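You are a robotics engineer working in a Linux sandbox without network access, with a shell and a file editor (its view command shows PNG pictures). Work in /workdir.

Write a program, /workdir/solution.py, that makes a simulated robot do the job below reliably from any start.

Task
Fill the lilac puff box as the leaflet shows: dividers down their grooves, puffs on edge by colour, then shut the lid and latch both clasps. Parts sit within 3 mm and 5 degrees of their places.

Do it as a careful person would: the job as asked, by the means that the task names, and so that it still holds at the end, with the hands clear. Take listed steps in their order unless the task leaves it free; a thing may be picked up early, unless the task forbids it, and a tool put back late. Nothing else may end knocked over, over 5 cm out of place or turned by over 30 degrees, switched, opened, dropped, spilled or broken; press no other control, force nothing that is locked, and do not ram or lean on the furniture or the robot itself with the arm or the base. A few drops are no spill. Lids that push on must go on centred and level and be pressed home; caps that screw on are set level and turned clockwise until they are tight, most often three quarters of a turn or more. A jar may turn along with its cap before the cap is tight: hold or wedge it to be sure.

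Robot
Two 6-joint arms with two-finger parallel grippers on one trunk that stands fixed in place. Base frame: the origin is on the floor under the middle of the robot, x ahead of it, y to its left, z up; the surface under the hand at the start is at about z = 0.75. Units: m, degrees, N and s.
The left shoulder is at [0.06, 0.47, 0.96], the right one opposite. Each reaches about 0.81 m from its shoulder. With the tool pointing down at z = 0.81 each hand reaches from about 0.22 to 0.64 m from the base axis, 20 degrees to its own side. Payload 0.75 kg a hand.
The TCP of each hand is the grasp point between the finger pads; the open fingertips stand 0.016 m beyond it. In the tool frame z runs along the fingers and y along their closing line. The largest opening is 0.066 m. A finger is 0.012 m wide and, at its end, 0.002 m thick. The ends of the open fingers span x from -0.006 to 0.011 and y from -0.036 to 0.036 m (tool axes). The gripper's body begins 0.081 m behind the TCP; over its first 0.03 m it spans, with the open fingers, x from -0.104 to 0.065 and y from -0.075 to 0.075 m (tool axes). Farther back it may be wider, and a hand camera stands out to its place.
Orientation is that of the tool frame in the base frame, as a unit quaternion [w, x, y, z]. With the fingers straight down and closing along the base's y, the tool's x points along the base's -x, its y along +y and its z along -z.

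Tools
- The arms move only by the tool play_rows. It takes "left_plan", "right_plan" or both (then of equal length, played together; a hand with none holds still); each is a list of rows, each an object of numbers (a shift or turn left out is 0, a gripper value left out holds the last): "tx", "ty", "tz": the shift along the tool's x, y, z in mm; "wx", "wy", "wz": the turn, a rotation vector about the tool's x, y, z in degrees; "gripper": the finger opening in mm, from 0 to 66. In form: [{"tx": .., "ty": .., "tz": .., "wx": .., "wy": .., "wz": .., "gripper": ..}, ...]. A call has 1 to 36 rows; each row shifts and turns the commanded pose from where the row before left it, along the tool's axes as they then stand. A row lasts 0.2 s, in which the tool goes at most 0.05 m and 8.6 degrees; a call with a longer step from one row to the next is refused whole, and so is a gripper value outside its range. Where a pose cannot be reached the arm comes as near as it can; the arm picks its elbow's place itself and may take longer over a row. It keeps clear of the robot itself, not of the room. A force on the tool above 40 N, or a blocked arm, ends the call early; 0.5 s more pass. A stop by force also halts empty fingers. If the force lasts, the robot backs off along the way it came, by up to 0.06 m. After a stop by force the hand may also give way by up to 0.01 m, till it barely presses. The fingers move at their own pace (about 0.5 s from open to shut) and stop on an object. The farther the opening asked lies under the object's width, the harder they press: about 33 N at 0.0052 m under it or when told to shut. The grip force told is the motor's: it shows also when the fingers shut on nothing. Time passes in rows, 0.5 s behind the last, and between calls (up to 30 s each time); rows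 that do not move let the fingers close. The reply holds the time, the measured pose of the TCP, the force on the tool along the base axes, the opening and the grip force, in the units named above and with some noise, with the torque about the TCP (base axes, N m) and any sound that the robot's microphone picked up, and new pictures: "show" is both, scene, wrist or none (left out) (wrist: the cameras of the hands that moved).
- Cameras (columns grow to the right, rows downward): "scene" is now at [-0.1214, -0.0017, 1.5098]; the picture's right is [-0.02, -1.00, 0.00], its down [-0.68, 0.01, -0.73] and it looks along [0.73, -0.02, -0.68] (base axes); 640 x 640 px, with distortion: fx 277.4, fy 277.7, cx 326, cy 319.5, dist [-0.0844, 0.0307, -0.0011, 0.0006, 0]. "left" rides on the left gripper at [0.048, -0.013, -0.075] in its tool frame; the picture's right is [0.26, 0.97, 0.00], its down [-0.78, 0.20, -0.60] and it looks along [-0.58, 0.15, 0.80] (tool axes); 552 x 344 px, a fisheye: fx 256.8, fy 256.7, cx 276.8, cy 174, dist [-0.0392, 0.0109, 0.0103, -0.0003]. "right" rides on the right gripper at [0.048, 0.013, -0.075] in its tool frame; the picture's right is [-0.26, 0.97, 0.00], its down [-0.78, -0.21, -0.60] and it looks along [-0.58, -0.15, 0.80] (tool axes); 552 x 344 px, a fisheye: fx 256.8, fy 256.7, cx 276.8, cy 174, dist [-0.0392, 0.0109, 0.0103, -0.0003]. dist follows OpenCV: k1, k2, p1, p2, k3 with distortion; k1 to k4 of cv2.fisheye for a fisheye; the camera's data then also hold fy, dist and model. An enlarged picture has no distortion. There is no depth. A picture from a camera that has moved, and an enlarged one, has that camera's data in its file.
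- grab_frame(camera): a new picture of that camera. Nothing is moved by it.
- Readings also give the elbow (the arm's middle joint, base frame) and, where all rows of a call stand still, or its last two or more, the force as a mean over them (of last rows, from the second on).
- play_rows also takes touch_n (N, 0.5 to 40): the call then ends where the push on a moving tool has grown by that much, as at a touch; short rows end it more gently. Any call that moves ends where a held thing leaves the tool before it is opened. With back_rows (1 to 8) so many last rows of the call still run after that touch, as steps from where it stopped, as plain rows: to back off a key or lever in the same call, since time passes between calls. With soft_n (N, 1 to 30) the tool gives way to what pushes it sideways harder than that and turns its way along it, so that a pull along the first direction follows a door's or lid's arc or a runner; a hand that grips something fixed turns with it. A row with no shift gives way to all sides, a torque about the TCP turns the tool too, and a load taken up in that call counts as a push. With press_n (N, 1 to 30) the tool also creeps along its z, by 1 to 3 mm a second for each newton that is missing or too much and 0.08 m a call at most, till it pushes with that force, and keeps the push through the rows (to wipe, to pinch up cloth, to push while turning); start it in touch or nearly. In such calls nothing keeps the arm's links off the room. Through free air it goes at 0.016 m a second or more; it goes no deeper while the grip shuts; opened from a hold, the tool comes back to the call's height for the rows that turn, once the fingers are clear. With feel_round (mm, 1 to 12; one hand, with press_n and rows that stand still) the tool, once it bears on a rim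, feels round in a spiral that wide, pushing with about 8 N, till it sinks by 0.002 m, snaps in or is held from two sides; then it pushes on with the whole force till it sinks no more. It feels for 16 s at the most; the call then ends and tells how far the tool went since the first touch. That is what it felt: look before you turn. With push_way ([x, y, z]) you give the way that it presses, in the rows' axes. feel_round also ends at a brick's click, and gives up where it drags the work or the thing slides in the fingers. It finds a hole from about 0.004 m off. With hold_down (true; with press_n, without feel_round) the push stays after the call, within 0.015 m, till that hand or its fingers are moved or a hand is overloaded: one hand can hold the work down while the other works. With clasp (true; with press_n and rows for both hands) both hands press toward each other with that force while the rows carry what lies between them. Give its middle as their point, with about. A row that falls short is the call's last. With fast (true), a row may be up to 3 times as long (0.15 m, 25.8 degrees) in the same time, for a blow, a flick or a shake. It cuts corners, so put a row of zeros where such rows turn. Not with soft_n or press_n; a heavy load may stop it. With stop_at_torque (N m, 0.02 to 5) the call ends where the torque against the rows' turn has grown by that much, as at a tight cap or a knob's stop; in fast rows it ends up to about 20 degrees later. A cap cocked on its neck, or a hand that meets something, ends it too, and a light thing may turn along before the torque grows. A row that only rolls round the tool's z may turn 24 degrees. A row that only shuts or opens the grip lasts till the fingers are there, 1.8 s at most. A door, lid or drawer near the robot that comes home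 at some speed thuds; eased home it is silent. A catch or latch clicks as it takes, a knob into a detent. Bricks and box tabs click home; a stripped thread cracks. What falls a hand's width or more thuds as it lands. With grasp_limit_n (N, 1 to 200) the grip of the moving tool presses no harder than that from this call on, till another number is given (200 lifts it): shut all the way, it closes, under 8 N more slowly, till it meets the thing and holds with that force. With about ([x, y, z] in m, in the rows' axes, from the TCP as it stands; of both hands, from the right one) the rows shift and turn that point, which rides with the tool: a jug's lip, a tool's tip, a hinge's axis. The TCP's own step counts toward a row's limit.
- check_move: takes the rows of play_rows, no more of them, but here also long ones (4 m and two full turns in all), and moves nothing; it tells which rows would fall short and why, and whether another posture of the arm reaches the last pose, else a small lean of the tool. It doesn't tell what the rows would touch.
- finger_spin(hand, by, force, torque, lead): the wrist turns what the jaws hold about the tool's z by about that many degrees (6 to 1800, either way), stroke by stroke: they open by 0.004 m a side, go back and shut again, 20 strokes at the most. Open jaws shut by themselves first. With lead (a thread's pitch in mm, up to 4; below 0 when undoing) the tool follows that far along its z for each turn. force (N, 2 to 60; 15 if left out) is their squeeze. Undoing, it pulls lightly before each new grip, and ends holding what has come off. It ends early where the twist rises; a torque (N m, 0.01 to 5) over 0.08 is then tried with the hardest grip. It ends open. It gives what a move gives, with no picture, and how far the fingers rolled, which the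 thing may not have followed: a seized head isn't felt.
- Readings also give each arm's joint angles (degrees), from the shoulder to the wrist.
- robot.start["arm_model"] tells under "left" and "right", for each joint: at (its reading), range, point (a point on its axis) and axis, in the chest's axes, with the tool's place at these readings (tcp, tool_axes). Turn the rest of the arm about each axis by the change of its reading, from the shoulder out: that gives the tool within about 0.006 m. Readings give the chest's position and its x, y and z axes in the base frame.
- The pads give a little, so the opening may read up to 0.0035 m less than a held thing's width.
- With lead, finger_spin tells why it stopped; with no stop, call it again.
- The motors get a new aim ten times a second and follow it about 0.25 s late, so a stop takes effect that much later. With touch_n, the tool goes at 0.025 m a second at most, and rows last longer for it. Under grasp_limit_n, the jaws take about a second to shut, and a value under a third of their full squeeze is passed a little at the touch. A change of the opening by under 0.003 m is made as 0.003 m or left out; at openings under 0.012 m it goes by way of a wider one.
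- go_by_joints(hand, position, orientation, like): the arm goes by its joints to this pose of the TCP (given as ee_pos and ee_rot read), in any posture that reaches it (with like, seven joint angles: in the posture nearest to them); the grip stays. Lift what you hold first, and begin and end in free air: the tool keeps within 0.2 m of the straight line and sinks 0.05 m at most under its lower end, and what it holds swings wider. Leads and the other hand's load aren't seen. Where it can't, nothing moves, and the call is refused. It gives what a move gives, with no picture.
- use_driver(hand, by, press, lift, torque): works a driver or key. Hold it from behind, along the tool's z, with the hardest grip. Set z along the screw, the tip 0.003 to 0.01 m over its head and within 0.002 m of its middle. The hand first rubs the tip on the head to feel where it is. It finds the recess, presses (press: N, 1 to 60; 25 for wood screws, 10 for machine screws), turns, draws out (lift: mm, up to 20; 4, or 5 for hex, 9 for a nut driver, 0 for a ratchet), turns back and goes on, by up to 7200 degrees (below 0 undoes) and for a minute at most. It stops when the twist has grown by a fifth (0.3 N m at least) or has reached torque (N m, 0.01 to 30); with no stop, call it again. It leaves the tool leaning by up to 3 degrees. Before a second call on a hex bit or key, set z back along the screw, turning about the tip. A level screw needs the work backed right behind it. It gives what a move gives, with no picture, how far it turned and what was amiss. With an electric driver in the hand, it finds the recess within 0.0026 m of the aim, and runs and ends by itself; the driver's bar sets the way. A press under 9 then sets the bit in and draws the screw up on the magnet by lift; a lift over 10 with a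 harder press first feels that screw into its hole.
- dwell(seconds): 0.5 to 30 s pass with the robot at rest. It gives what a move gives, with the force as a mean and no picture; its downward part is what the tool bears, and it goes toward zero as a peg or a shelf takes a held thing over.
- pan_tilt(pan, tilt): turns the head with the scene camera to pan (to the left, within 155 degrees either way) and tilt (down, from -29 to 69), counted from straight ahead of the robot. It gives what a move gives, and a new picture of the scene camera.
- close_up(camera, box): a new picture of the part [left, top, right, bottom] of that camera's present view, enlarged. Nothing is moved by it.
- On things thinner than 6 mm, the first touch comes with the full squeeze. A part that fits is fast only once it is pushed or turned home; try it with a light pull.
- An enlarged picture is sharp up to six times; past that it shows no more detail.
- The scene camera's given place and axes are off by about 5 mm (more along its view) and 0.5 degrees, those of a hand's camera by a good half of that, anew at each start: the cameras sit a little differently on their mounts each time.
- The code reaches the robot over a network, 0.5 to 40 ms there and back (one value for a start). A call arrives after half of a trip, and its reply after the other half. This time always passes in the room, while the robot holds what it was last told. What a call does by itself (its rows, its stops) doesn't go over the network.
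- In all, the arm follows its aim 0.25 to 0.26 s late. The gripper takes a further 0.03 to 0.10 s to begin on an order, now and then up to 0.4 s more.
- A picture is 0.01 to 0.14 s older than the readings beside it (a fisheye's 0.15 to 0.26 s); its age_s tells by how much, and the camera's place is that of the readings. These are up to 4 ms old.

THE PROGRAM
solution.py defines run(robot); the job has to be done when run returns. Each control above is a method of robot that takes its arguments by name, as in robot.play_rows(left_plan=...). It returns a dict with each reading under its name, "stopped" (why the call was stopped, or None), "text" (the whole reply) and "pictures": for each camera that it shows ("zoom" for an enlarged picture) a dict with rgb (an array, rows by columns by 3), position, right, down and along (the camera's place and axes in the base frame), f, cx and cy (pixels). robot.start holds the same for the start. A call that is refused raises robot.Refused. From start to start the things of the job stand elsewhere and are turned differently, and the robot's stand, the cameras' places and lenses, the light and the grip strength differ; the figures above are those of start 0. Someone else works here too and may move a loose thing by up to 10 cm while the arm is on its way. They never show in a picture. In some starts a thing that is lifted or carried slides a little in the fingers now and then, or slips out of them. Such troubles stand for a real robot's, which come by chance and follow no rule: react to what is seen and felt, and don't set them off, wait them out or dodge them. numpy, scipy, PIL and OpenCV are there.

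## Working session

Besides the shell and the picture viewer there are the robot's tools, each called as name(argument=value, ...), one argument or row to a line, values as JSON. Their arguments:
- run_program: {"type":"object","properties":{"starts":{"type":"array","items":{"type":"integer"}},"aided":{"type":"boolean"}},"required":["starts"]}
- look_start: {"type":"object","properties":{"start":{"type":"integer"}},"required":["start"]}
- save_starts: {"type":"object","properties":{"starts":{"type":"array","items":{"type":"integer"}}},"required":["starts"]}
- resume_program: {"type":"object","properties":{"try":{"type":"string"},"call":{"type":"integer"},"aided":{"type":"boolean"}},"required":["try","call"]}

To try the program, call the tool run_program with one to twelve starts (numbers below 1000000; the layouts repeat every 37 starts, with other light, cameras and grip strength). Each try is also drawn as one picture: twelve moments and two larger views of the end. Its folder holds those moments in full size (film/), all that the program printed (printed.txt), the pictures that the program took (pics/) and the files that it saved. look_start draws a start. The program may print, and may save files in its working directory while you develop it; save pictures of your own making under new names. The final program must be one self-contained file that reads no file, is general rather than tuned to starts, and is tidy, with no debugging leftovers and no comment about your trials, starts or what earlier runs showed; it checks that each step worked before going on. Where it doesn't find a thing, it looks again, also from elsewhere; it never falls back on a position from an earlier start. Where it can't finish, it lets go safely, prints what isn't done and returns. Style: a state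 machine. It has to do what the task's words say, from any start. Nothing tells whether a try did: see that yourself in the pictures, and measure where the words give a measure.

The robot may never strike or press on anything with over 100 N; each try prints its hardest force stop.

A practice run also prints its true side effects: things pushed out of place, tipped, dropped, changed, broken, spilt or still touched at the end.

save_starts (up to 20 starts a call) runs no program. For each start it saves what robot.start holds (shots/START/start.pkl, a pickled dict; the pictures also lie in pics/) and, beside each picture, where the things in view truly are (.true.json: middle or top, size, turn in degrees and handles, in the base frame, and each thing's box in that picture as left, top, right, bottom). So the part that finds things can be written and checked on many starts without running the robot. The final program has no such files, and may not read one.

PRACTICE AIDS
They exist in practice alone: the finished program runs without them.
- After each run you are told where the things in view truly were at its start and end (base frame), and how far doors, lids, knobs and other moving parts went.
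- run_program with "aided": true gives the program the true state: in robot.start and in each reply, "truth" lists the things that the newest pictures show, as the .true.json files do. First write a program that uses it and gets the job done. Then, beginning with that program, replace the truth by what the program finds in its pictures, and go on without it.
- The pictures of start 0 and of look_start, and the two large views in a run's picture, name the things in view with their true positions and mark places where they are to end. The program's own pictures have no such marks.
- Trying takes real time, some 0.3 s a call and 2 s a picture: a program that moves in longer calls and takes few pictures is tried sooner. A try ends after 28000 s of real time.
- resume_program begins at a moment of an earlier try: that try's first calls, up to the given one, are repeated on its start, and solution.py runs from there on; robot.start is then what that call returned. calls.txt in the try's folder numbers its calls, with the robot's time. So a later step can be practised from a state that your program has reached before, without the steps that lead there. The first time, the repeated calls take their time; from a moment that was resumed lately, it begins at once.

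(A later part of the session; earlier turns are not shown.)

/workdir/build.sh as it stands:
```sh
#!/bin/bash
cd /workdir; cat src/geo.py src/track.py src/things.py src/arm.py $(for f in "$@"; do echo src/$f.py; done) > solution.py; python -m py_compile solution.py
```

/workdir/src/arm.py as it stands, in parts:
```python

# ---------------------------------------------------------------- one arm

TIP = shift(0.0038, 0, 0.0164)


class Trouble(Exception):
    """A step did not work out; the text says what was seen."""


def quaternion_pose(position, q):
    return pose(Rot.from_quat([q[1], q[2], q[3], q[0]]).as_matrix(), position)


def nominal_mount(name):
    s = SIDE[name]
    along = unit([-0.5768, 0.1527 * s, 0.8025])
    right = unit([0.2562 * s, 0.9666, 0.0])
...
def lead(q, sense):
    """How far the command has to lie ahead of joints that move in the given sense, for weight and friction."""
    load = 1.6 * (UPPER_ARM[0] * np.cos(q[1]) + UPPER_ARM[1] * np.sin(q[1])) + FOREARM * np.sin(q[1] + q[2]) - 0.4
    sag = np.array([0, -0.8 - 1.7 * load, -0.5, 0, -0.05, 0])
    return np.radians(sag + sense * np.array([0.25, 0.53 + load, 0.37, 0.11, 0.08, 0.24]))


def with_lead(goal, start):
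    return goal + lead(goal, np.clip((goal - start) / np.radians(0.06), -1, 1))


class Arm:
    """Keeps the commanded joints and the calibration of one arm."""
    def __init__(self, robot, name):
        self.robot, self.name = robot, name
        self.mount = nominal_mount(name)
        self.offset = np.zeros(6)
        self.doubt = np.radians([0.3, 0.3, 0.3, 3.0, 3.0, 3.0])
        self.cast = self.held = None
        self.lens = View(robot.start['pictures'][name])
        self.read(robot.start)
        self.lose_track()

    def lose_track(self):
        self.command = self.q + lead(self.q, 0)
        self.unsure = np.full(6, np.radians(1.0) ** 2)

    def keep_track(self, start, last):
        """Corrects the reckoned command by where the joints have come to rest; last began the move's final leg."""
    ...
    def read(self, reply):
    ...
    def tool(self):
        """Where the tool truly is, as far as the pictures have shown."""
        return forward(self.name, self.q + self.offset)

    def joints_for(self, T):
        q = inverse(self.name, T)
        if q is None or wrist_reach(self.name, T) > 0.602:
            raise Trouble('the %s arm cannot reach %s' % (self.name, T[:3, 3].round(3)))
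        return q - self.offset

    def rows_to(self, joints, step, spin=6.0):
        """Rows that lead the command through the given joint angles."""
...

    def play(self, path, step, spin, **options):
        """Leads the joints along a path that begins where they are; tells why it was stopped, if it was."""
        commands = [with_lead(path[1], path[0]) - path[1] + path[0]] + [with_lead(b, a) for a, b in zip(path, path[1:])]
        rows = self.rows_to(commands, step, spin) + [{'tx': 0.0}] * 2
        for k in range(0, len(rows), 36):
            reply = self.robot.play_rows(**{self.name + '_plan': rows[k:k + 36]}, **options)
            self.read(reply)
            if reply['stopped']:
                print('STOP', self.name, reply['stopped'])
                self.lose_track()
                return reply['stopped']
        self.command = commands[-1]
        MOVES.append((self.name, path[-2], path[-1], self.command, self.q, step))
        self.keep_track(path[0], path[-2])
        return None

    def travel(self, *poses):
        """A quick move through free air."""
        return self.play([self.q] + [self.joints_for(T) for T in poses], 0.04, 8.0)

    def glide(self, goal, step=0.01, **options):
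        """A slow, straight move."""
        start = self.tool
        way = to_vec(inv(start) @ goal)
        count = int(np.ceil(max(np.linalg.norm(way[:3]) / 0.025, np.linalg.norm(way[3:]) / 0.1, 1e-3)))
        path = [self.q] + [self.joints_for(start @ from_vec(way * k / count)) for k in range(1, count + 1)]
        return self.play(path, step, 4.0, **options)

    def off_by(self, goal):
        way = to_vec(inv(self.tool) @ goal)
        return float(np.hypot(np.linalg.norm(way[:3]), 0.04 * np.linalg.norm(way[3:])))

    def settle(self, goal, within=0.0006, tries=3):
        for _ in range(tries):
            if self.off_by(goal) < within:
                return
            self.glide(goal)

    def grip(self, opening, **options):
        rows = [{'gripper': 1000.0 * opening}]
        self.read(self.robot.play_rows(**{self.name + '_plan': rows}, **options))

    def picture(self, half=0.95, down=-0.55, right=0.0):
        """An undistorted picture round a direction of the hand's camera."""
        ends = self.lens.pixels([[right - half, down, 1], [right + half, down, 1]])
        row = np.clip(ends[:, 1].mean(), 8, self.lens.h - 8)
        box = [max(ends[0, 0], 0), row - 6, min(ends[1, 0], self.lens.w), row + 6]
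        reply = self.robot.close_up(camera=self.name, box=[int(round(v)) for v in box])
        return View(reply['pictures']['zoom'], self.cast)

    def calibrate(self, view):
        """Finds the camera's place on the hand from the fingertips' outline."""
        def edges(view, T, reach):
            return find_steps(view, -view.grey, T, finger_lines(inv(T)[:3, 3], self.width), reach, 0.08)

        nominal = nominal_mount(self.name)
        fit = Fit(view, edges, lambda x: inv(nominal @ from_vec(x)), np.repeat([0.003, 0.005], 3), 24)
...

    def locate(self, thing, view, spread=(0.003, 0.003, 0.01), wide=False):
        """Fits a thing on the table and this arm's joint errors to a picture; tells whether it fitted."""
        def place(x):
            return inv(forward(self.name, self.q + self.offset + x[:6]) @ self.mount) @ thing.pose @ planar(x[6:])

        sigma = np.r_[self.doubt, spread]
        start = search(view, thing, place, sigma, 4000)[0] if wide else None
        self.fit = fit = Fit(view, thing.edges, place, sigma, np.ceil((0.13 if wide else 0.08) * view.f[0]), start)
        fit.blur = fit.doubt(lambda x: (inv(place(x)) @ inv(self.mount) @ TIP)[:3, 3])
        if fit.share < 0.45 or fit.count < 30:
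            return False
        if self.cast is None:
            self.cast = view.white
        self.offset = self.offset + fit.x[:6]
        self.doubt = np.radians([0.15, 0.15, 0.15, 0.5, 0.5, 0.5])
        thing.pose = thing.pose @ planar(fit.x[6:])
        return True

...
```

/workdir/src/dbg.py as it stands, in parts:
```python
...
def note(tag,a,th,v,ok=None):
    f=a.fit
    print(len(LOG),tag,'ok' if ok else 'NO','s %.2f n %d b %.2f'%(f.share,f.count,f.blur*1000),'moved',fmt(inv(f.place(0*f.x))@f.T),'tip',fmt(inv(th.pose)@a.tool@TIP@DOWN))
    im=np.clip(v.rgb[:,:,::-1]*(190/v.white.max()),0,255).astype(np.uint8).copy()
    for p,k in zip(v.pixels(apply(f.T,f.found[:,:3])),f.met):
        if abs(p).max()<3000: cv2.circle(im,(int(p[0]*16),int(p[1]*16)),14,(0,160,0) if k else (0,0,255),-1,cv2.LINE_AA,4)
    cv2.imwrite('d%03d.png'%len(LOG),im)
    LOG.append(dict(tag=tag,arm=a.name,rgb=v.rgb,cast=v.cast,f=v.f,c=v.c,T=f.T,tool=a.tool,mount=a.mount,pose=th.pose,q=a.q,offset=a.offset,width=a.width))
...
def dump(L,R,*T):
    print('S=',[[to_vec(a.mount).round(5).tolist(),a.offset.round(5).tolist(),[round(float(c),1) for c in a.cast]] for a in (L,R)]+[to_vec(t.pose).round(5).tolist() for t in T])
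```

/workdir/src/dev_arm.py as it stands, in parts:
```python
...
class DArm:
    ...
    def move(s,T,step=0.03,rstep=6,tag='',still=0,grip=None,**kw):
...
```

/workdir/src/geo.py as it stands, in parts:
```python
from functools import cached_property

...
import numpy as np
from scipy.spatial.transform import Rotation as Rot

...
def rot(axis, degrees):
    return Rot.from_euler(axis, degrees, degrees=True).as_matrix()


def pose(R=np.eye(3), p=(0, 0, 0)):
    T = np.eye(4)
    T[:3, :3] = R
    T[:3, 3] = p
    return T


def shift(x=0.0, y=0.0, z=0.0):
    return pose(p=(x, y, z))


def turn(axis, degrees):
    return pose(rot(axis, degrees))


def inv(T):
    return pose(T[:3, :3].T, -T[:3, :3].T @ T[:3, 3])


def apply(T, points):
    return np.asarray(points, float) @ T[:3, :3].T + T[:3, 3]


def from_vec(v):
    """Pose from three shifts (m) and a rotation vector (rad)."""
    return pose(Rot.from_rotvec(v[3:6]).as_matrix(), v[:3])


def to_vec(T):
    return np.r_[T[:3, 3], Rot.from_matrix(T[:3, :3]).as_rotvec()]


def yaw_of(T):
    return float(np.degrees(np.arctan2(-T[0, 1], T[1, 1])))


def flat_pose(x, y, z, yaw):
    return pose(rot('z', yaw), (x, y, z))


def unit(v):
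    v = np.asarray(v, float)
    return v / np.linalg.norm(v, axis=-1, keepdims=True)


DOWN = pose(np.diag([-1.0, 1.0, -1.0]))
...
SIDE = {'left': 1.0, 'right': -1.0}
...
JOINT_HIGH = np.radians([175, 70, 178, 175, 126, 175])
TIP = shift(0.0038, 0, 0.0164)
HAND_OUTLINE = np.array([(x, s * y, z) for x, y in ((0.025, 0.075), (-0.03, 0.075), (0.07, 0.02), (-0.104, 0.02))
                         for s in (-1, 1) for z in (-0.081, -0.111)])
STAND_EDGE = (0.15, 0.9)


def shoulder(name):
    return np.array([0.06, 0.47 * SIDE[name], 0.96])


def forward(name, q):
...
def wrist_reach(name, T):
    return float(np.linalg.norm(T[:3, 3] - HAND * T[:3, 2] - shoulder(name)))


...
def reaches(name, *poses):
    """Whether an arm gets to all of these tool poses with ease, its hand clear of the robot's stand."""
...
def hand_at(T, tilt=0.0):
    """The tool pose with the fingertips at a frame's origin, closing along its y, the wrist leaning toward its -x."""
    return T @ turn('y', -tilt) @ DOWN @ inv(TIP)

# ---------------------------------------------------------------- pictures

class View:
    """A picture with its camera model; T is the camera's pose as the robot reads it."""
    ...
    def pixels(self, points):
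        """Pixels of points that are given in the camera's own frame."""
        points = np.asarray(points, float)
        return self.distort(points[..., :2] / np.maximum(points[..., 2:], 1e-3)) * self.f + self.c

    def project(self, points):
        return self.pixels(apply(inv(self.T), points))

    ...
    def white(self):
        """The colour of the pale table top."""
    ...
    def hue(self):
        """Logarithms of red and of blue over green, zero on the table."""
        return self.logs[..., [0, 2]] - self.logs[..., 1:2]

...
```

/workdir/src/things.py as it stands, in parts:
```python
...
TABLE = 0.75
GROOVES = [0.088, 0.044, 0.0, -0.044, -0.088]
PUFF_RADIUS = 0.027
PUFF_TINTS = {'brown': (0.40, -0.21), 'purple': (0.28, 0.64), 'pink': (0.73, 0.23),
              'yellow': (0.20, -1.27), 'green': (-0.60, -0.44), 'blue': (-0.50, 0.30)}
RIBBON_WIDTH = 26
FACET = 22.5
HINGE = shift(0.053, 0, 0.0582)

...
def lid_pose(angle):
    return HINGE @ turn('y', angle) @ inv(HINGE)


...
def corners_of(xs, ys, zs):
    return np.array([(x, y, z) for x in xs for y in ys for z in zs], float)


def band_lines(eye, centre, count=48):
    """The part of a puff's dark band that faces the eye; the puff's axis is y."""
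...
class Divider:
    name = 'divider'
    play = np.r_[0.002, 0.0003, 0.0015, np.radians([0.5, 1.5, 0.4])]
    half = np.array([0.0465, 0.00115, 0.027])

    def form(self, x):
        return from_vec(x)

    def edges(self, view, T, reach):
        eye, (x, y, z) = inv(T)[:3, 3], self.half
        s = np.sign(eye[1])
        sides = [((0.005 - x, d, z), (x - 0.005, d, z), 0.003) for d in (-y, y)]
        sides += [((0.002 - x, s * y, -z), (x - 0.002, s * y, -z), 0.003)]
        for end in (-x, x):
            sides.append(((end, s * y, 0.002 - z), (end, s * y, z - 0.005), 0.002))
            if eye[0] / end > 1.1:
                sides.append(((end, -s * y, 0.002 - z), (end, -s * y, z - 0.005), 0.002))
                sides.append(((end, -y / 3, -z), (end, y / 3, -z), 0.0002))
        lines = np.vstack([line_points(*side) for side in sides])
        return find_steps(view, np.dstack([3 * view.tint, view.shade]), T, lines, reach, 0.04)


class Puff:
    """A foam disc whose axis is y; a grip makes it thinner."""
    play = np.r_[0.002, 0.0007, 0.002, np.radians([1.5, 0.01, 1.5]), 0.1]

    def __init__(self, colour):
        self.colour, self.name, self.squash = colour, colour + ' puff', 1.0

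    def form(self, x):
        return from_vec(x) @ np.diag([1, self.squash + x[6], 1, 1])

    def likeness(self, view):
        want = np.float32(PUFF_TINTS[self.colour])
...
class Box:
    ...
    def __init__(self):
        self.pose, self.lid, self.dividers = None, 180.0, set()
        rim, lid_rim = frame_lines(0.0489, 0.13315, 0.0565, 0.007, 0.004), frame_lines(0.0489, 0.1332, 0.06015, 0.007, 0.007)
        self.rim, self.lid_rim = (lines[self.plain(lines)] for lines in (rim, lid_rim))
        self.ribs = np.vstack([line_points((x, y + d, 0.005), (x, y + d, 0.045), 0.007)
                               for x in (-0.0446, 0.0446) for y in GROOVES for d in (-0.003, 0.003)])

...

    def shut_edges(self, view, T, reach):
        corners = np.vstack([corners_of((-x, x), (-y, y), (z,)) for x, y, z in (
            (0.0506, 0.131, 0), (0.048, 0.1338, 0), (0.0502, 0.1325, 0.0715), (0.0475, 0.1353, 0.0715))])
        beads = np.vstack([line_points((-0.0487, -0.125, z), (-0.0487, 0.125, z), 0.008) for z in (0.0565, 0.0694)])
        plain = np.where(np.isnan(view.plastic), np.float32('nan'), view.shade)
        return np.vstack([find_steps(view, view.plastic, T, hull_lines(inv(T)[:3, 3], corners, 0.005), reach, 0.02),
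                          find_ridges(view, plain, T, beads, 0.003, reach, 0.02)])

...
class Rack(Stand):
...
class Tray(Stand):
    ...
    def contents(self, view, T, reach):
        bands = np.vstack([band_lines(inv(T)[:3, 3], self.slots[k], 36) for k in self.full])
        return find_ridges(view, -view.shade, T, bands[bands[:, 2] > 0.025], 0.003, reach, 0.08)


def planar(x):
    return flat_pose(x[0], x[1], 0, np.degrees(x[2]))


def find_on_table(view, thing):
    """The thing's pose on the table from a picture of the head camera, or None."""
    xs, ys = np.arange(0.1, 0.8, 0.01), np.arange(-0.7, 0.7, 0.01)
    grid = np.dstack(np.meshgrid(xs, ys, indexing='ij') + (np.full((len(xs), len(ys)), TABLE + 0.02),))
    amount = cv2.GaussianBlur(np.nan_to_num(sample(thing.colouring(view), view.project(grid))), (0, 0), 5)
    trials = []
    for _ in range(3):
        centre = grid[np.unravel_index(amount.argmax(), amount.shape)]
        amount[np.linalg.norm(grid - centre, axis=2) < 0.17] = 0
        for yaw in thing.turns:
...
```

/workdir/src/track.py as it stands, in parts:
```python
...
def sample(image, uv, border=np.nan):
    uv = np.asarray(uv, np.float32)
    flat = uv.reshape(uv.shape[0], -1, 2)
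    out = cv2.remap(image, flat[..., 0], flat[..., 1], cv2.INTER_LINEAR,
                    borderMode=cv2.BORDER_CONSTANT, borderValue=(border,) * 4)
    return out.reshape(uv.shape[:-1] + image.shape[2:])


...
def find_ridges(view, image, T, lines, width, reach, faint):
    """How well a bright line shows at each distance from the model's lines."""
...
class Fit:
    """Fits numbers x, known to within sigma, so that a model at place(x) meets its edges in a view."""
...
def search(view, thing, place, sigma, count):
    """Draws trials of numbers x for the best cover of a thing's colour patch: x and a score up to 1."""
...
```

```bash
cd /workdir && python - <<'EOF'
s=open('src/arm.py').read()
s=s.replace('''TIP = shift(0.0038, 0, 0.0164)


class Trouble(Exception):
    """A step did not work out; the text says what was seen."""
''','''class Trouble(Exception):
    """A step did not work out; the text says what was seen."""


class Dropped(Trouble):
    """A part has left the fingers; place is where it was last held."""

    def __init__(self, part, place):
        super().__init__('the %s has left the fingers' % part.name)
        self.part, self.place = part, place
''')
s=s.replace('''        self.offset = np.zeros(6)
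        self.doubt = np.radians([0.3, 0.3, 0.3, 3.0, 3.0, 3.0])
        self.cast = self.held = None
''','''        self.offset, self.offsets, self.station = np.zeros(6), {}, None
        self.cast = self.part = self.held = None
''')
a=s.index('    def play(');b=s.index('    def travel(')
s=s[:a]+'''    def send(self, rows, **options):
        """Plays rows; a stop or an emptied grip is a trouble."""
        self.read(self.robot.play_rows(**{self.name + '_plan': rows}, **options))
        stopped = self.reply['stopped']
        if stopped:
            self.wait(0.5)
            self.lose_track()
        self.check_hold()
        if stopped:
            raise Trouble('the %s arm was stopped: %s' % (self.name, stopped))

    def wait(self, seconds):
        self.read(self.robot.dwell(seconds=seconds))

    def check_hold(self):
        if self.part and self.width < self.part.thinnest:
            part, self.part = self.part, None
            raise Dropped(part, self.tool @ self.held)

    def play(self, path, step, spin):
        """Leads the joints along a path that begins where they are."""
        commands = [with_lead(path[1], path[0]) - path[1] + path[0]] + [with_lead(b, a) for a, b in zip(path, path[1:])]
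        rows = self.rows_to(commands, step, spin) + [STILL] * 2
        for k in range(0, len(rows), 36):
            self.send(rows[k:k + 36])
        self.command = commands[-1]
        self.keep_track(path[0], path[-2])

'''+s[b:]
a=s.index('    def travel(');b=s.index('    def picture(')
s=s[:a]+'''    def travel(self, *poses):
        """A quick move through free air."""
        self.play([self.q] + [self.joints_for(T) for T in poses], 0.04, 8.0)

    def glide(self, goal, step=0.01):
        """A slow, straight move."""
        start = self.tool
        way = to_vec(inv(start) @ goal)
        count = int(np.ceil(max(np.linalg.norm(way[:3]) / 0.025, np.linalg.norm(way[3:]) / 0.1, 1e-3)))
        self.play([self.q] + [self.joints_for(start @ from_vec(way * k / count)) for k in range(1, count + 1)], step, 4.0)

    def rise(self, height):
        """Takes the fingertips straight up to a height over the table, drawing in where the reach ends."""
        goal = shift(z=TABLE + height - (self.tool @ TIP)[2, 3]) @ self.tool
        if goal[2, 3] > self.tool[2, 3] + 0.005:
            while wrist_reach(self.name, goal) > 0.597:
                goal = pose(p=0.002 * unit(shoulder(self.name) - goal[:3, 3])) @ goal
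            self.glide(goal, 0.02)

    def off_by(self, goal):
        """How far the fingertips, or the part that they hold, are from a goal; height counts less."""
        point = self.held if self.part else TIP
        way = ((self.tool @ point)[:3, 3] - (goal @ point)[:3, 3]) * [1, 1, 0.4]
        return float(np.hypot(np.linalg.norm(way), 0.03 * np.linalg.norm(to_vec(inv(self.tool) @ goal)[3:])))

    def settle(self, goal, within, tries=4):
        """Closes in on a goal; tells whether the hand got near enough."""
        for _ in range(tries):
            if self.off_by(goal) < within:
                break
            self.glide(goal)
        return self.off_by(goal) < within

    def grip(self, opening, **options):
        """Moves the fingers, after easing the joints so that they stay at rest."""
        eased = self.q + lead(self.q, 0)
        self.send(self.rows_to([eased], 0.04, 8.0) + [{'gripper': 1000.0 * opening}], **options)
        self.command = eased

    def take(self, part, place):
        """Shuts the fingers on a part that stands at a place; tells whether they hold it."""
        self.grip(0.0, grasp_limit_n=part.grip_force)
        if part.thinnest <= self.width <= part.thickest:
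            self.part, self.held = part, inv(self.tool) @ place
        return self.part is not None

    def release(self, opening):
        self.part = None
        self.grip(opening)

'''+s[b:]
a=s.index('    def locate(')
s=s[:a]+'''    def head_for(self, thing):
        """Takes up the joint errors that were last seen at a thing."""
        self.offset = self.offsets.get(thing.name, self.offset)

    def locate(self, thing, view, wide=False):
        """Fits a thing on the table and this arm's joint errors to a picture; tells whether it fitted."""
        def place(x):
            return inv(forward(self.name, self.q + self.offset + x[:6]) @ self.mount) @ thing.pose @ planar(x[6:])

        doubt = (0.15, 0.5) if thing.name in self.offsets else (0.3, 1.2) if self.offsets else (0.3, 3.0)
        sigma = np.r_[np.radians(np.repeat(doubt, 3)), (0.012, 0.012, 0.04) if wide else (0.003, 0.003, 0.01)]
        start = search(view, thing, place, sigma, 4000)[0] if wide else None
        fit = Fit(view, thing.edges, place, sigma, np.ceil((0.13 if wide else 0.08) * view.f[0]), start)
        if fit.share < 0.45 or fit.count < 30:
            return False
        if self.cast is None:
            self.cast = view.white
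        self.offset = self.offsets[thing.name] = self.offset + fit.x[:6]
        thing.pose = thing.pose @ planar(fit.x[6:])
        return True

    def inspect(self, view):
        """Fits the pose of the held part to a picture; tells whether it fitted."""
        part = self.part
        for scale in (1, 3):
            fit = Fit(view, part.edges, lambda x: inv(self.mount) @ self.held @ part.form(x), part.play * scale,
                      np.ceil(0.04 * scale * view.f[0]))
            if fit.share >= 0.6 and fit.count >= 15:
                self.held = self.held @ from_vec(fit.x)
                return True
        return False

    def spot(self, part, guess, view, sigma):
        """The pose of a part near a guess as this arm's camera sees it, or None."""
        seen = inv(self.tool @ self.mount) @ guess
        fit = Fit(view, part.edges, lambda x: seen @ part.form(x), sigma,
                  np.ceil(2.5 * sigma[:3].max() / seen[2, 3] * view.f[0] + 3))
        return guess @ from_vec(fit.x) if fit.share > 0.45 and fit.count >= 15 else None
'''
s=s.replace('''# ---------------------------------------------------------------- one arm

''','''# ---------------------------------------------------------------- one arm

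STILL = {'tx': 0.0}


''')
open('src/arm.py','w').write(s)

t=open('src/things.py').read()
t=t.replace('''    name = 'divider'
''','''    name = 'divider'
    grip_force, thinnest, thickest = 200, 0.0005, 0.004
''')
t=t.replace('''    play = np.r_[0.002, 0.0007, 0.002, np.radians([1.5, 0.01, 1.5]), 0.1]
''','''    grip_force, thinnest, thickest = 200, 0.005, 0.018
    play = np.r_[0.002, 0.0007, 0.002, np.radians([1.5, 0.01, 1.5]), 0.1]
''')
t=t.replace('''GROOVES = [0.088, 0.044, 0.0, -0.044, -0.088]
''','''GROOVES = [0.088, 0.044, 0.0, -0.044, -0.088]
SEAT_HEIGHT = 0.031
RIM_HEIGHT = 0.058
CLASPS = [0.075, -0.075]
''')
t=t.replace('''HINGE = shift(''','''LEAFLET_ORDER = ['brown', 'purple', 'pink', 'yellow', 'green', 'blue']
PLACES = [(colour, 0.11 - 0.044 * k + side) for k, colour in enumerate(LEAFLET_ORDER) for side in (0.0088, -0.0088)]
HINGE = shift(''',1)
t=t.replace('''        self.pose, self.lid, self.dividers = None, 180.0, set()
''','''        self.pose, self.lid, self.dividers, self.puffs, self.latched = None, 180.0, set(), {}, set()
''')
t=t.replace('''    def shut_edges(self''','''    def clasp_front(self, view, camera, y):
        """How far out from the box's middle a yellow clasp stands, or None if none shows."""
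        C = inv(self.pose) @ camera
        rays = view.rays(np.argwhere((view.hue[..., 1] < -0.5) & (view.grey > 0.2))[:, ::-1]) @ C[:3, :3].T
        points = C[:3, 3] + rays * (0.046 - C[2, 3]) / rays[:, 2:]
        out = -points[(np.abs(points[:, 1] - y) < 0.009) & (np.abs(points[:, 0] + 0.075) < 0.025), 0]
        return float(np.percentile(out, 99)) if len(out) > 100 else None

    def shut_edges(self''')
t=t.replace('''        return find_ridges(view, -view.shade, T, bands[bands[:, 2] > 0.025], 0.003, reach, 0.08)
''','''        return find_ridges(view, -view.shade, T, bands[bands[:, 2] > 0.025], 0.003, reach, 0.08)

    def sort_colours(self, view, camera):
        """Tells each slot's colour from a picture of the full tray, two puffs to a colour."""
        T = inv(camera) @ self.pose
        tints = []
        for slot in self.slots:
            band = band_lines(inv(T)[:3, 3], slot)[:, :3]
            rim = band[band[:, 2] > 0.035]
            uv = view.pixels(apply(T, np.vstack([rim + [0, d, 0] for d in (-0.004, 0.004)])))
            tints.append(np.nanmedian(sample(view.tint, uv[None])[0], 0))
        wanted = np.array([PUFF_TINTS[colour] for colour, _ in PLACES])
        cost = np.nan_to_num(np.linalg.norm(np.array(tints)[:, None] - wanted, axis=2), nan=0.5)
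        self.colours = [PLACES[k][0] for k in linear_sum_assignment(cost)[1]]
        return int(np.sum(cost.min(1) < 0.35))
''')
open('src/things.py','w').write(t)
g=open('src/geo.py').read()
g=g.replace("from scipy.spatial","from scipy.optimize import linear_sum_assignment\nfrom scipy.spatial")
open('src/geo.py','w').write(g)
EOF
cat > src/job.py <<'EOF'

# ---------------------------------------------------------------- the job

CRUISE = 0.125
TILTS = range(0, 45, 5)
DIVIDER_GRIP = shift(z=0.009)
PUFF_GRIP = shift(z=0.018)
TRAY_RIBBON = -94.0
MEETING = flat_pose(0.3, 0.06, 0.98, 35)
MEETING_TILTS = (78, -25)
LOOSE = np.r_[0.003, 0.003, 0.002, np.radians([3, 0.01, 3]), 0.05]
SEATED = np.r_[0.004, 0.002, 0.0004, np.radians([2, 0.01, 2]), 0.05]
PUFF_TOLERANCE = 0.0021


def raised(T, height):
    """A frame moved straight up or down to a height over the table."""
    return shift(z=TABLE + height - T[2, 3]) @ T


def pinch(P, tilt):
    """The tool pose that holds a puff at P by the top of its faces."""
    return hand_at(P @ PUFF_GRIP, tilt)


def least_tilt(arm, *frames):
    """The least tilt with which an arm works at all of these frames and above them; large where it can't."""
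    for tilt in TILTS:
        if reaches(arm.name, *[hand_at(raised(T, h), tilt) for T in frames for h in (0.04, CRUISE)]):
            return tilt
    return 90


def off_flat(ribbon):
    """The turn about its axis by which a puff misses standing on a flat of its rim."""
    return ribbon % FACET - FACET / 2


class Job:
    """The states are methods, each of which returns the next one."""

    def __init__(self, robot):
        self.robot = robot
        self.arms = self.left, self.right = Arm(robot, 'left'), Arm(robot, 'right')
        self.box, self.rack, self.tray = Box(), Rack(), Tray()
        self.tray.colours = None
        self.strays = []
        self.attempts = Counter()
        self.goal = None

    def run(self):
        state = self.begin
        while state:
            try:
                state = state()
            except Trouble as trouble:
                state = self.note(trouble)

    def note(self, trouble):
        print('Trouble:', trouble)
        if isinstance(trouble, Dropped):
            self.strays.append(trouble)
        self.attempts['trouble'] += 1
        return self.survey if self.attempts['trouble'] <= 6 else self.finish

    # ------------------------------------------------------------ looking

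    def park(self, arm, far=False):
        rest = shift(0.25, 0.55 * SIDE[arm.name], 1.02) if far else shift(0.3, 0.4 * SIDE[arm.name], 1.0)
        if arm.tool[1, 3] * SIDE[arm.name] < abs(rest[1, 3]) - 0.03 or arm.tool[2, 3] < 0.95:
            arm.rise(CRUISE)
            arm.travel(rest @ DOWN)

    def make_room(self, arm):
        self.park(self.left if arm is self.right else self.right)

    def look(self, arm, thing, half=0.95):
        """Updates where a thing and the held part are; returns the picture."""
        view = arm.picture(half)
        if not arm.locate(thing, view):
            raise Trouble('the %s is not where it was' % thing.name)
        if arm.part:
            arm.inspect(view)
        return view

    def approach(self, arm, thing, goal):
        """Brings a hand over a thing, to the tool pose goal(), and looks."""
        arm.rise(CRUISE)
        known = thing.name in arm.offsets
        arm.head_for(thing)
        if not known:
            self.overlook(arm, thing)
        arm.travel(goal())
        view = arm.picture()
        if not arm.locate(thing, view):
            self.overlook(arm, thing)
            arm.travel(goal())
            return self.look(arm, thing)
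        if arm.part:
            arm.inspect(view)
        return view

    def overlook(self, arm, thing):
        """Finds a thing afresh from high above it."""
        above = thing.pose @ shift(z=0.22)
        while not reaches(arm.name, hand_at(above, 10)):
            above = pose(p=0.01 * unit((shoulder(arm.name) - above[:3, 3]) * [1, 1, 0])) @ above
        arm.travel(hand_at(above, 10))
        view = arm.picture(1.0, -0.3)
        if not arm.locate(thing, view, wide=True):
            raise Trouble('the %s does not show from above' % thing.name)
        if thing is self.tray and not thing.colours:
            thing.sort_colours(view, arm.tool @ arm.mount)

    # ------------------------------------------------------------ states: getting the lay of the table

    def begin(self):
        for arm in self.arms:
            if not arm.calibrate(arm.lens):
                arm.calibrate(View(self.robot.grab_frame(camera=arm.name)['pictures'][arm.name]))
        return self.survey

    def survey(self):
        for arm in self.arms:
            self.park(arm, far=True)
        scene = View(self.robot.pan_tilt(pan=0, tilt=52)['pictures']['scene'])
        uv = np.clip(scene.project(corners_of((0.2, 0.75), (-0.55, 0.62), (0.78,))), 0, scene.w - 1)
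        view = View(self.robot.close_up(camera='scene', box=[int(k) for k in (*uv.min(0), *uv.max(0))])['pictures']['zoom'])
        for thing in (self.box, self.rack, self.tray):
            found = find_on_table(view, thing)
            if found is not None and (thing.pose is None or np.linalg.norm((found - thing.pose)[:2, 3]) > 0.015):
                thing.pose = found
                for arm in self.arms:
                    arm.offsets.pop(thing.name, None)
            if thing.pose is None:
                raise Trouble('the %s does not show in the head camera' % thing.name)
        return self.choose

    def choose(self):
        """Picks the next step of the leaflet."""
        box = self.box
        if self.strays:
            return self.finish
        for arm in self.arms:
            if arm.part:
                self.arm = arm
                return self.seat_divider if isinstance(arm.part, Divider) else self.carry_puff
        if len(box.dividers) < len(GROOVES):
            return self.fetch_divider
        if self.misplaced():
            return self.lift_misplaced
        if len(box.puffs) < len(PLACES):
            return self.fetch_puff
        if box.lid:
            return self.shut_lid
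        return self.latch if len(box.latched) < len(CLASPS) else self.finish

    def finish(self):
        for arm in self.arms:
            self.park(arm)
        box = self.box
        print('dividers', box.dividers, 'puffs', len(box.puffs), 'lid', box.lid, 'latched', box.latched)

    # ------------------------------------------------------------ states: dividers

    def groove(self, k):
        return self.box.pose @ shift(0, GROOVES[k], SEAT_HEIGHT)

    def fetch_divider(self):
        """Fills the grooves from the far end; one that the left arm can't reach is served by way of a nearer one."""
        box, rack = self.box, self.rack
        k = max(set(range(len(GROOVES))) - box.dividers)
        direct = least_tilt(self.left, self.groove(k))
        relays = [(max(least_tilt(self.left, self.groove(j)), least_tilt(self.right, self.groove(j), self.groove(k))) + 10, -j)
                  for j in range(k)]
        relay, via = min(relays, default=(90, 0))
        via = -via
        if direct > max(25, relay) and via in box.dividers:
            self.arm, self.goal = self.right, k
            self.pull_divider(box, shift(0, GROOVES[via], SEAT_HEIGHT), least_tilt(self.right, self.groove(via), self.groove(k)))
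            box.dividers.discard(via)
        else:
            self.arm, self.goal = self.left, via if direct > max(25, relay) else k
            slot = max(rack.full)
            self.pull_divider(rack, shift(*rack.slots[slot]), least_tilt(self.left, self.groove(self.goal), rack.pose @ shift(*rack.slots[slot])))
            rack.full.discard(slot)
        return self.seat_divider

    def pull_divider(self, thing, slot, tilt):
        arm = self.arm

        def above(height):
            return hand_at(thing.pose @ slot @ DIVIDER_GRIP @ shift(z=height), tilt)

        self.make_room(arm)
        arm.grip(0.016)
        self.approach(arm, thing, lambda: above(0.08))
        arm.glide(above(0.032), 0.02)
        self.look(arm, thing)
        arm.settle(above(0.032), 0.002)
        arm.glide(above(0.0))
        arm.settle(above(0.0), 0.0012)
        if not arm.take(Divider(), thing.pose @ slot):
            arm.grip(0.016)
            raise Trouble('the fingers shut on no divider in the %s' % thing.name)

    def seat_divider(self):
        arm, box, k = self.arm, self.box, self.goal

        def above(height):
            return self.groove(k) @ shift(z=height) @ inv(arm.held)

        def in_groove():
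            ends = apply(inv(self.groove(k)) @ arm.tool @ arm.held, corners_of((-0.045, 0.045), (0,), (-0.027,)))
            return np.abs(ends[:, 1]).max() < 0.0019 and ends[:, 2].max() < 0.024

        self.make_room(arm)
        self.approach(arm, box, lambda: above(0.08))
        for _ in range(4):
            arm.glide(above(0.06))
            self.look(arm, box, 0.7)
            arm.settle(above(0.06), 0.0009)
            arm.glide(above(0.045), 0.005)
            self.look(arm, box, 0.7)
            if in_groove():
                break
        else:
            raise Trouble('the divider does not enter its groove')
        arm.glide(above(0.004), 0.008)
        arm.release(0.012)
        arm.rise(0.085)
        if arm.spot(Divider(), self.groove(k), self.look(arm, box), Divider.play) is None:
            print('divider not seen')
        box.dividers.add(k)
        return self.choose

    # ------------------------------------------------------------ states: puffs

    def place(self, k):
        return self.box.pose @ shift(0, PLACES[k][1], SEAT_HEIGHT)

    def placer(self, k):
        """The arm that sets a puff in, and its tilt; the right one spares the hand-over."""
        left, right = (least_tilt(arm, self.place(k)) for arm in self.arms)
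        return (self.right, right) if right <= max(left, 20) else (self.left, left)

    def fetch_puff(self):
        """Takes a puff so turned in the fingers that it will come down on a flat of its rim."""
        arm, tray = self.right, self.tray
        self.goal = k = min(set(range(len(PLACES))) - set(self.box.puffs))
        self.make_room(arm)
        arm.grip(0.028)
        if not tray.colours:
            self.overlook(arm, tray)
        slot = min(j for j in tray.full if tray.colours[j] == PLACES[k][0])
        puff = Puff(PLACES[k][0])
        placer, later = self.placer(k)
        later += 3 * (later > 0)
        direct = placer is arm
        tilt = max(least_tilt(arm, tray.pose @ shift(*tray.slots[slot])), 17 * direct)
        ribbon = TRAY_RIBBON + tilt - later - (0 if direct else MEETING_TILTS[0] - MEETING_TILTS[1])
        more = -off_flat(ribbon) % FACET
        if more <= 17.5:
            tilt += more
        else:
            later += FACET - more
        puff.tilt = later
        turned = turn('y', later * direct - tilt)

        def place():
            return tray.pose @ shift(*tray.slots[slot])

        def above(height):
            return shift(z=height) @ pinch(place() @ turned, later * direct)

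        self.approach(arm, tray, lambda: above(0.07))
        arm.glide(above(0.025), 0.02)
        if arm.spot(puff, place(), self.look(arm, tray), LOOSE) is None:
            raise Trouble('no %s shows in its slot' % puff.name)
        arm.glide(above(0.0))
        arm.settle(above(0.0), 0.0015)
        if not arm.take(puff, place() @ turned):
            arm.grip(0.028)
            raise Trouble('the fingers shut on no puff in the tray')
        tray.full.discard(slot)
        puff.squash = arm.width / 0.016
        self.arm = arm
        return self.carry_puff

    def carry_puff(self):
        return self.seat_puff if self.placer(self.goal)[0] is self.arm else self.hand_over

    def hand_over(self):
        giver, puff = self.arm, self.arm.part
        taker = self.left if giver is self.right else self.right
        giver.rise(CRUISE)
        giver.inspect(giver.picture())
        taker.rise(CRUISE)
        taker.grip(0.03)
        taker.travel(shift(0.3, 0.25 * SIDE[taker.name], 1.04) @ DOWN)
        giver.travel(pinch(MEETING @ turn('y', -MEETING_TILTS[0]), 0))
        P = pose(MEETING[:3, :3], (giver.tool @ giver.held)[:3, 3]) @ turn('y', puff.tilt - MEETING_TILTS[1])

        def short(distance):
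            return pinch(P, puff.tilt) @ shift(z=-distance)

        taker.travel(short(0.1), short(0.035))
        for distance, sigma in ((0.012, LOOSE * [2, 2, 3, 1, 1, 1, 1]), (0.0, LOOSE / 2)):
            P = taker.spot(puff, P, taker.picture(), sigma)
            if P is None:
                taker.travel(taker.tool @ shift(z=-0.06))
                giver.wait(0.5)
                giver.check_hold()
                raise Trouble('the offered puff does not show')
            taker.glide(short(distance))
        taker.settle(short(0.0), 0.0015)
        if not taker.take(puff, P):
            taker.grip(0.03)
            taker.travel(short(0.1))
            raise Trouble('the fingers shut on no puff in the hand-over')
        taker.held[1, 3] = 0.0
        self.arm = taker
        giver.release(0.03)
        giver.travel(giver.tool @ shift(z=-0.05), shift(0.3, 0.4 * SIDE[giver.name], 1.0) @ DOWN)
        return self.seat_puff

    def seat_puff(self):
        arm, puff = self.arm, self.arm.part

        def above(height):
            return self.place(self.goal) @ shift(z=height) @ inv(arm.held)

        self.make_room(arm)
        view = self.approach(arm, self.box, lambda: above(0.075))
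        ribbon = puff.ribbon(view, inv(arm.mount) @ arm.held)
        print('    ribbon', ribbon)
        if ribbon is not None:
            arm.held = arm.held @ turn('y', off_flat(ribbon))
            if not reaches(arm.name, above(0.06)):
                arm.held = arm.held @ turn('y', FACET)
        arm.glide(above(0.06), 0.02)
        arm.glide(above(0.03))
        return self.drop_puff

    def drop_puff(self):
        """Lets go with the fingertips level with the dividers' tops, and sees where the puff comes to rest."""
        arm, puff, k = self.arm, self.arm.part, self.goal

        def goal():
            tips = apply(inv(arm.held) @ TIP, [(-0.005, 0, 0), (0.005, 0, 0)])[:, 2].min()
            drop = np.clip(RIM_HEIGHT - 0.002 - SEAT_HEIGHT - tips, 0.003, 0.013)
            return self.place(k) @ shift(0, 0.0005 * (-1) ** k, drop) @ inv(arm.held)

        self.look(arm, self.box)
        arm.glide(goal())
        for _ in range(2):
            arm.settle(goal(), 0.0009)
            self.look(arm, self.box)
            if arm.off_by(goal()) < 0.0011:
                break
        at = inv(self.place(k)) @ arm.tool @ arm.held
        arm.release(0.017)
        at2 = inv(self.place(k)) @ arm.tool @ arm.held
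        puff.squash = 0.97
        arm.rise(0.09)
        arm.wait(1.5)
        self.box.puffs[k] = None
        view = self.look(arm, self.box)
        for j in {k, k ^ 1} & set(self.box.puffs):
            self.measure_puff(arm, view, j)
        print('RESULT', arm.name, k, puff.name, fmt(at), fmt(at2), self.box.puffs[k] is not None and fmt(self.box.puffs[k]))
        return self.choose

    def measure_puff(self, arm, view, k):
        """Notes how the puff of a place stands to it; None if it doesn't show there."""
        puff = Puff(PLACES[k][0])
        puff.squash = 0.97
        for x in (0.0, -0.011, 0.011):
            found = arm.spot(puff, self.place(k) @ shift(x), view, SEATED)
            if found is not None:
                break
        self.box.puffs[k] = None if found is None else inv(self.place(k)) @ found

    def misplaced(self):
        return [k for k, T in self.box.puffs.items() if T is not None and self.attempts['puff', k] < 3
                and (np.linalg.norm(T[:2, 3]) > PUFF_TOLERANCE or T[1, 1] < np.cos(np.radians(3.8)))]

    def lift_misplaced(self):
        self.goal = k = self.misplaced()[0]
        self.attempts['puff', k] += 1
        self.arm, tilt = self.placer(k)
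        arm, box, puff = self.arm, self.box, Puff(PLACES[k][0])
        print('CORRECT', k, fmt(box.puffs[k]))

        def above(height):
            return shift(z=height) @ pinch(self.place(k) @ box.puffs[k], tilt)

        self.make_room(arm)
        arm.grip(0.019)
        if (arm.tool @ TIP)[2, 3] > TABLE + 0.1:
            self.approach(arm, box, lambda: above(0.07))
        arm.glide(above(0.015))
        self.look(arm, box)
        arm.settle(above(0.015), 0.001)
        arm.glide(above(0.001), 0.005)
        if not arm.take(puff, self.place(k) @ box.puffs[k]):
            arm.grip(0.019)
            raise Trouble('the fingers shut on no puff in the box')
        del box.puffs[k]
        puff.squash = arm.width / 0.016
        arm.glide(shift(z=0.012) @ arm.tool)
        return self.drop_puff

    # ------------------------------------------------------------ states: lid and clasps

    def shut_lid(self):
        """Lifts the lid by its left end with the shut fingers and carries it over its top."""
        arm, box = self.left, self.box
        first = min(-62, -55 - yaw_of(box.pose))

        def aim(point, heading):
            return hand_at(box.pose @ pose(rot('z', heading), point), 58)

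        def sweep(last):
            angles = np.array([165, 150, 130, 110, 90, 75, 60, 45, 30])
            clear = np.interp(angles, (30, 60, 130), (0.01, 0.014, 0.018))
            headings = np.interp(angles, (60, 150), (last, first))
            return [aim(apply(lid_pose(a), (-0.017, 0.117, 0.0692 + c)), h) for a, c, h in zip(angles, clear, headings)]

        self.make_room(arm)
        arm.grip(0.0, grasp_limit_n=200)
        self.approach(arm, box, lambda: hand_at(box.pose @ shift(0.03, 0.09, CRUISE), least_tilt(arm, self.place(0))))
        arm.travel(aim((0.12, 0.165, 0.12), first), aim((0.12, 0.16, 0.06), first))
        self.look(arm, box)
        arm.glide(aim((0.12, 0.155, 0.03), first))
        arm.glide(aim((0.12, 0.117, 0.03), first))
        last = next((h for h in (-80, -92, -102) if reaches(arm.name, *sweep(h))), -92)
        for T in sweep(last):
            arm.glide(T)
        arm.rise(0.16)
        box.lid = 0
        return self.latch

    def latch(self):
        """One finger holds the lid down while the other squeezes the clasp home."""
        box = self.box
        k = min(set(range(len(CLASPS))) - box.latched)
        self.attempts['clasp', k] += 1
        if self.attempts['clasp', k] > 3:
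            return self.finish

        def straddle(arm, lean, x, z):
            fingers = shift(x, CLASPS[k], z) @ turn('y', -21) @ shift(-0.033) @ turn('z', -90 * SIDE[arm.name])
            return hand_at(box.pose @ fingers, lean)

        ways = [(arm, lean) for lean in (10, 20, 30, 40) for arm in (self.arms if k == 0 else self.arms[::-1])]
        arm, lean = next((way for way in ways if reaches(way[0].name, straddle(*way, -0.008, 0.14), straddle(*way, -0.006, 0.07))),
                         ways[0])
        print('LATCH', k, arm.name, lean)

        def front():
            arm.travel(straddle(arm, lean, -0.008, 0.14))
            view = arm.picture()
            if not arm.locate(box, view, wide=True):
                raise Trouble('the shut box does not show')
            return box.clasp_front(view, arm.tool @ arm.mount, CLASPS[k])

        self.make_room(arm)
        arm.rise(0.13)
        arm.head_for(box)
        arm.grip(0.066, grasp_limit_n=200)
        out = front()
        print('    front', out)
        if out is None:
            box.lid = 180.0
            raise Trouble('no clasp shows at the front of the box')
        arm.glide(straddle(arm, lean, -0.008, 0.1), 0.02)
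        self.look(arm, box)
        arm.glide(straddle(arm, lean, -0.007, 0.085))
        arm.glide(straddle(arm, lean, -0.006, 0.074))
        arm.send([STILL] * 10, press_n=21 + 3 * self.attempts['clasp', k], push_way=list(-arm.tool[2, :3]))
        print('    pressed', fmt(inv(box.pose) @ arm.tool @ TIP @ DOWN), arm.force)
        for opening in (62, 59, 56, 53, 50):
            arm.send([{'gripper': float(opening)}])
            print('    ', opening, arm.width, arm.reply[arm.name + '_gripper_force'], arm.reply.get('heard'))
            if 'click' in str(arm.reply.get('heard')):
                break
        arm.send([{'gripper': 66.0}])
        arm.lose_track()
        arm.rise(0.095)
        out = front()
        print('    front', out)
        if out is not None and out < 0.0638:
            box.latched.add(k)
        return self.choose


def run(robot):
    Job(robot).run()
EOF
sed -i 's/^from functools import cached_property/from collections import Counter\nfrom functools import cached_property/' src/geo.py
cat > src/log.py <<'EOF'

# ======== dev logging layer
import pickle,traceback
np.set_printoptions(precision=2,suppress=True,linewidth=200)
LOG=[];LAST={}
def fmt(T): v=to_vec(T);return '%s %s'%((v[:3]*1000).round(1),np.degrees(v[3:]).round(1))
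_print=print
def print(*a):
    s=' '.join(map(str,a));open('out.txt','a').write(s+'\n')
    if s.startswith(('Trouble','dividers','Not done','Done','EXC')): _print(s)
_fi=Fit.__init__
def _fit(self,*a,**k): _fi(self,*a,**k);LAST['fit']=self
Fit.__init__=_fit
def _entry(a,v):
    if not hasattr(v,'no'):
        v.no=len(LOG);v.im=np.clip(v.rgb[:,:,::-1]*(190/v.white.max()),0,255).astype(np.uint8).copy()
        LOG.append(dict(arm=a.name,state=LAST.get('state'),jpg=cv2.imencode('.jpg',v.rgb,[1,97,cv2.IMWRITE_JPEG_SAMPLING_FACTOR,cv2.IMWRITE_JPEG_SAMPLING_FACTOR_444])[1],cast=v.cast,f=v.f,c=v.c,tool=a.tool,mount=a.mount,q=a.q,offset=a.offset,width=a.width,part=a.part and a.part.name,held0=a.held,poses={t.name:t.pose for t in LAST['things']},dividers=set(LAST['things'][0].dividers),lid=LAST['things'][0].lid))
    return LOG[v.no]
def _mark(v,col):
    f=LAST['fit']
    for p,k in zip(v.pixels(apply(f.T,f.found[:,:3])),f.met):
        if abs(p).max()<3000: cv2.circle(v.im,(int(p[0]*16),int(p[1]*16)),14,col if k else (0,0,255),-1,cv2.LINE_AA,4)
    cv2.imwrite('d%03d.jpg'%v.no,v.im)
_loc=Arm.locate
def _locate(a,th,v,**k):
    e=_entry(a,v);ok=_loc(a,th,v,**k);f=LAST['fit'];e.update(T=f.T,thing=th.name,pose=th.pose,tool1=a.tool,ok=ok);_mark(v,(0,160,0))
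    print('  %d'%v.no,a.name[0],th.name,'ok' if ok else 'NO',k or '','s %.2f n %d'%(f.share,f.count),'moved',fmt(inv(f.place(0*f.x))@f.T),'tip',fmt(inv(th.pose)@a.tool@TIP@DOWN));return ok
Arm.locate=_locate
_ins=Arm.inspect
def _inspect(a,v):
    e=_entry(a,v);h=a.held;ok=_ins(a,v);f=LAST['fit'];e['held']=a.held;_mark(v,(255,100,0))
    print('  %d    held'%v.no,'ok' if ok else 'NO','s %.2f n %d'%(f.share,f.count),'by',fmt(inv(h)@a.held),'at',fmt(inv(LAST['things'][0].pose)@a.tool@a.held));return ok
Arm.inspect=_inspect
_sp=Arm.spot
def _spot(a,part,guess,v,*r,**k):
    e=_entry(a,v);T=_sp(a,part,guess,v,*r,**k);f=LAST['fit'];e.setdefault('spots',[]).append((part.name,guess,T));_mark(v,(255,0,255))
    print('  %d    spot'%v.no,part.name,'s %.2f n %d'%(f.share,f.count),T is not None and fmt(inv(guess)@T));return T
Arm.spot=_spot
def _snap(job):
    d={k:v for k,v in job.__dict__.items() if k not in('robot','arms','left','right','arm')}
    d['armstate']={a.name:{k:v for k,v in a.__dict__.items() if k not in('robot','reply','lens')} for a in job.arms};d['armname']=getattr(job,'arm',job.left).name
    return d
def _plain(o):
    if isinstance(o,np.ndarray): return ('nd',o.round(6).tolist())
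    if isinstance(o,(np.floating,np.integer,np.bool_)): return o.item()
    if isinstance(o,Counter): return ('counter',dict(o))
    if isinstance(o,dict): return {k:_plain(v) for k,v in o.items()}
    if isinstance(o,list): return [_plain(v) for v in o]
    if isinstance(o,(Box,Rack,Tray,Puff,Divider,Dropped)): return ('obj',type(o).__name__,{k:_plain(v) for k,v in o.__dict__.items() if k not in('rim','lid_rim','ribs')})
    return o
def _unplain(o):
    if isinstance(o,tuple) and o and o[0]=='nd': return np.array(o[1])
    if isinstance(o,tuple) and o and o[0]=='counter': return Counter(o[1])
    if isinstance(o,tuple) and o and o[0]=='obj':
        c=globals()[o[1]];x=c() if c in(Box,Rack,Tray) else c.__new__(c);x.__dict__.update(_unplain(o[2]));return x
    if isinstance(o,dict): return {k:_unplain(v) for k,v in o.items()}
    if isinstance(o,list): return [_unplain(v) for v in o]
    return o
class _Count:
    def __init__(s,r,n): s.r=r;s.n=n;s.Refused=r.Refused;s.start=r.start;s.clock=0
    def __getattr__(s,k):
        f=getattr(s.r,k)
        def g(**kw):
            s.n+=1;r=f(**kw);s.clock=r.get('clock',s.clock)
            if r.get('heard'): print('  heard',r['heard'])
            if r.get('stopped'): print('  stopped',r['stopped'])
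            return r
        return g
def _wrap(name):
    f=getattr(Job,name)
    def g(job):
        LAST['state']=name;r=job.robot
        if name!='choose': print('STATE',name,'call',r.n,'t %.0f'%r.clock,'goal',job.goal)
        open('states.txt','a').write(repr((r.n,name,_plain(_snap(job))))+'\n')
        return f(job)
    setattr(Job,name,g)
for _n in 'begin survey choose finish fetch_divider seat_divider fetch_puff hand_over seat_puff drop_puff lift_misplaced shut_lid latch find_stray rescue set_up check_all'.split():
    if hasattr(Job,_n): _wrap(_n)
_fot=find_on_table
def find_on_table(v,t):
    T=_fot(v,t);cv2.imwrite('s%03d.jpg'%len(LOG),np.clip(v.rgb[:,:,::-1]*(190/v.white.max()),0,255).astype(np.uint8));print('  survey',t.name,T is not None and fmt(T));return T
def run(robot):
    R=globals().get('RESUME');robot=_Count(robot,R[0] if R else 0)
    if R: robot.start=dict(robot.dwell(seconds=0.5),pictures={n:robot.grab_frame(camera=n)['pictures'][n] for n in SIDE})
    job=Job(robot)
    if R:
        d=_unplain(R[2])
        for a in job.arms:
            q,w=a.q,a.width;a.__dict__.update(d['armstate'][a.name]);a.q,a.width=q,w
            if a.cast is not None: a.cast=np.float32(a.cast)
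        job.arm=getattr(job,d.pop('armname'));d.pop('armstate');job.__dict__.update(d);job.begin=getattr(job,R[1])
    LAST['things']=(job.box,job.rack,job.tray)
    try:
        if 'probe' in globals(): probe(job)
        else: job.run()
    except Exception: print('EXC',traceback.format_exc())
    finally:
        print('END t %.0f'%robot.clock,'box',job.box.pose is not None and fmt(job.box.pose));pickle.dump(LOG,open('log.pkl','wb'))
EOF
./build.sh job log && echo ok; df -h /workdir | tail -1; du -sh runs
```

```text
ok
/dev/vda        252G  2.4G   79G   3% /
854M	runs
```

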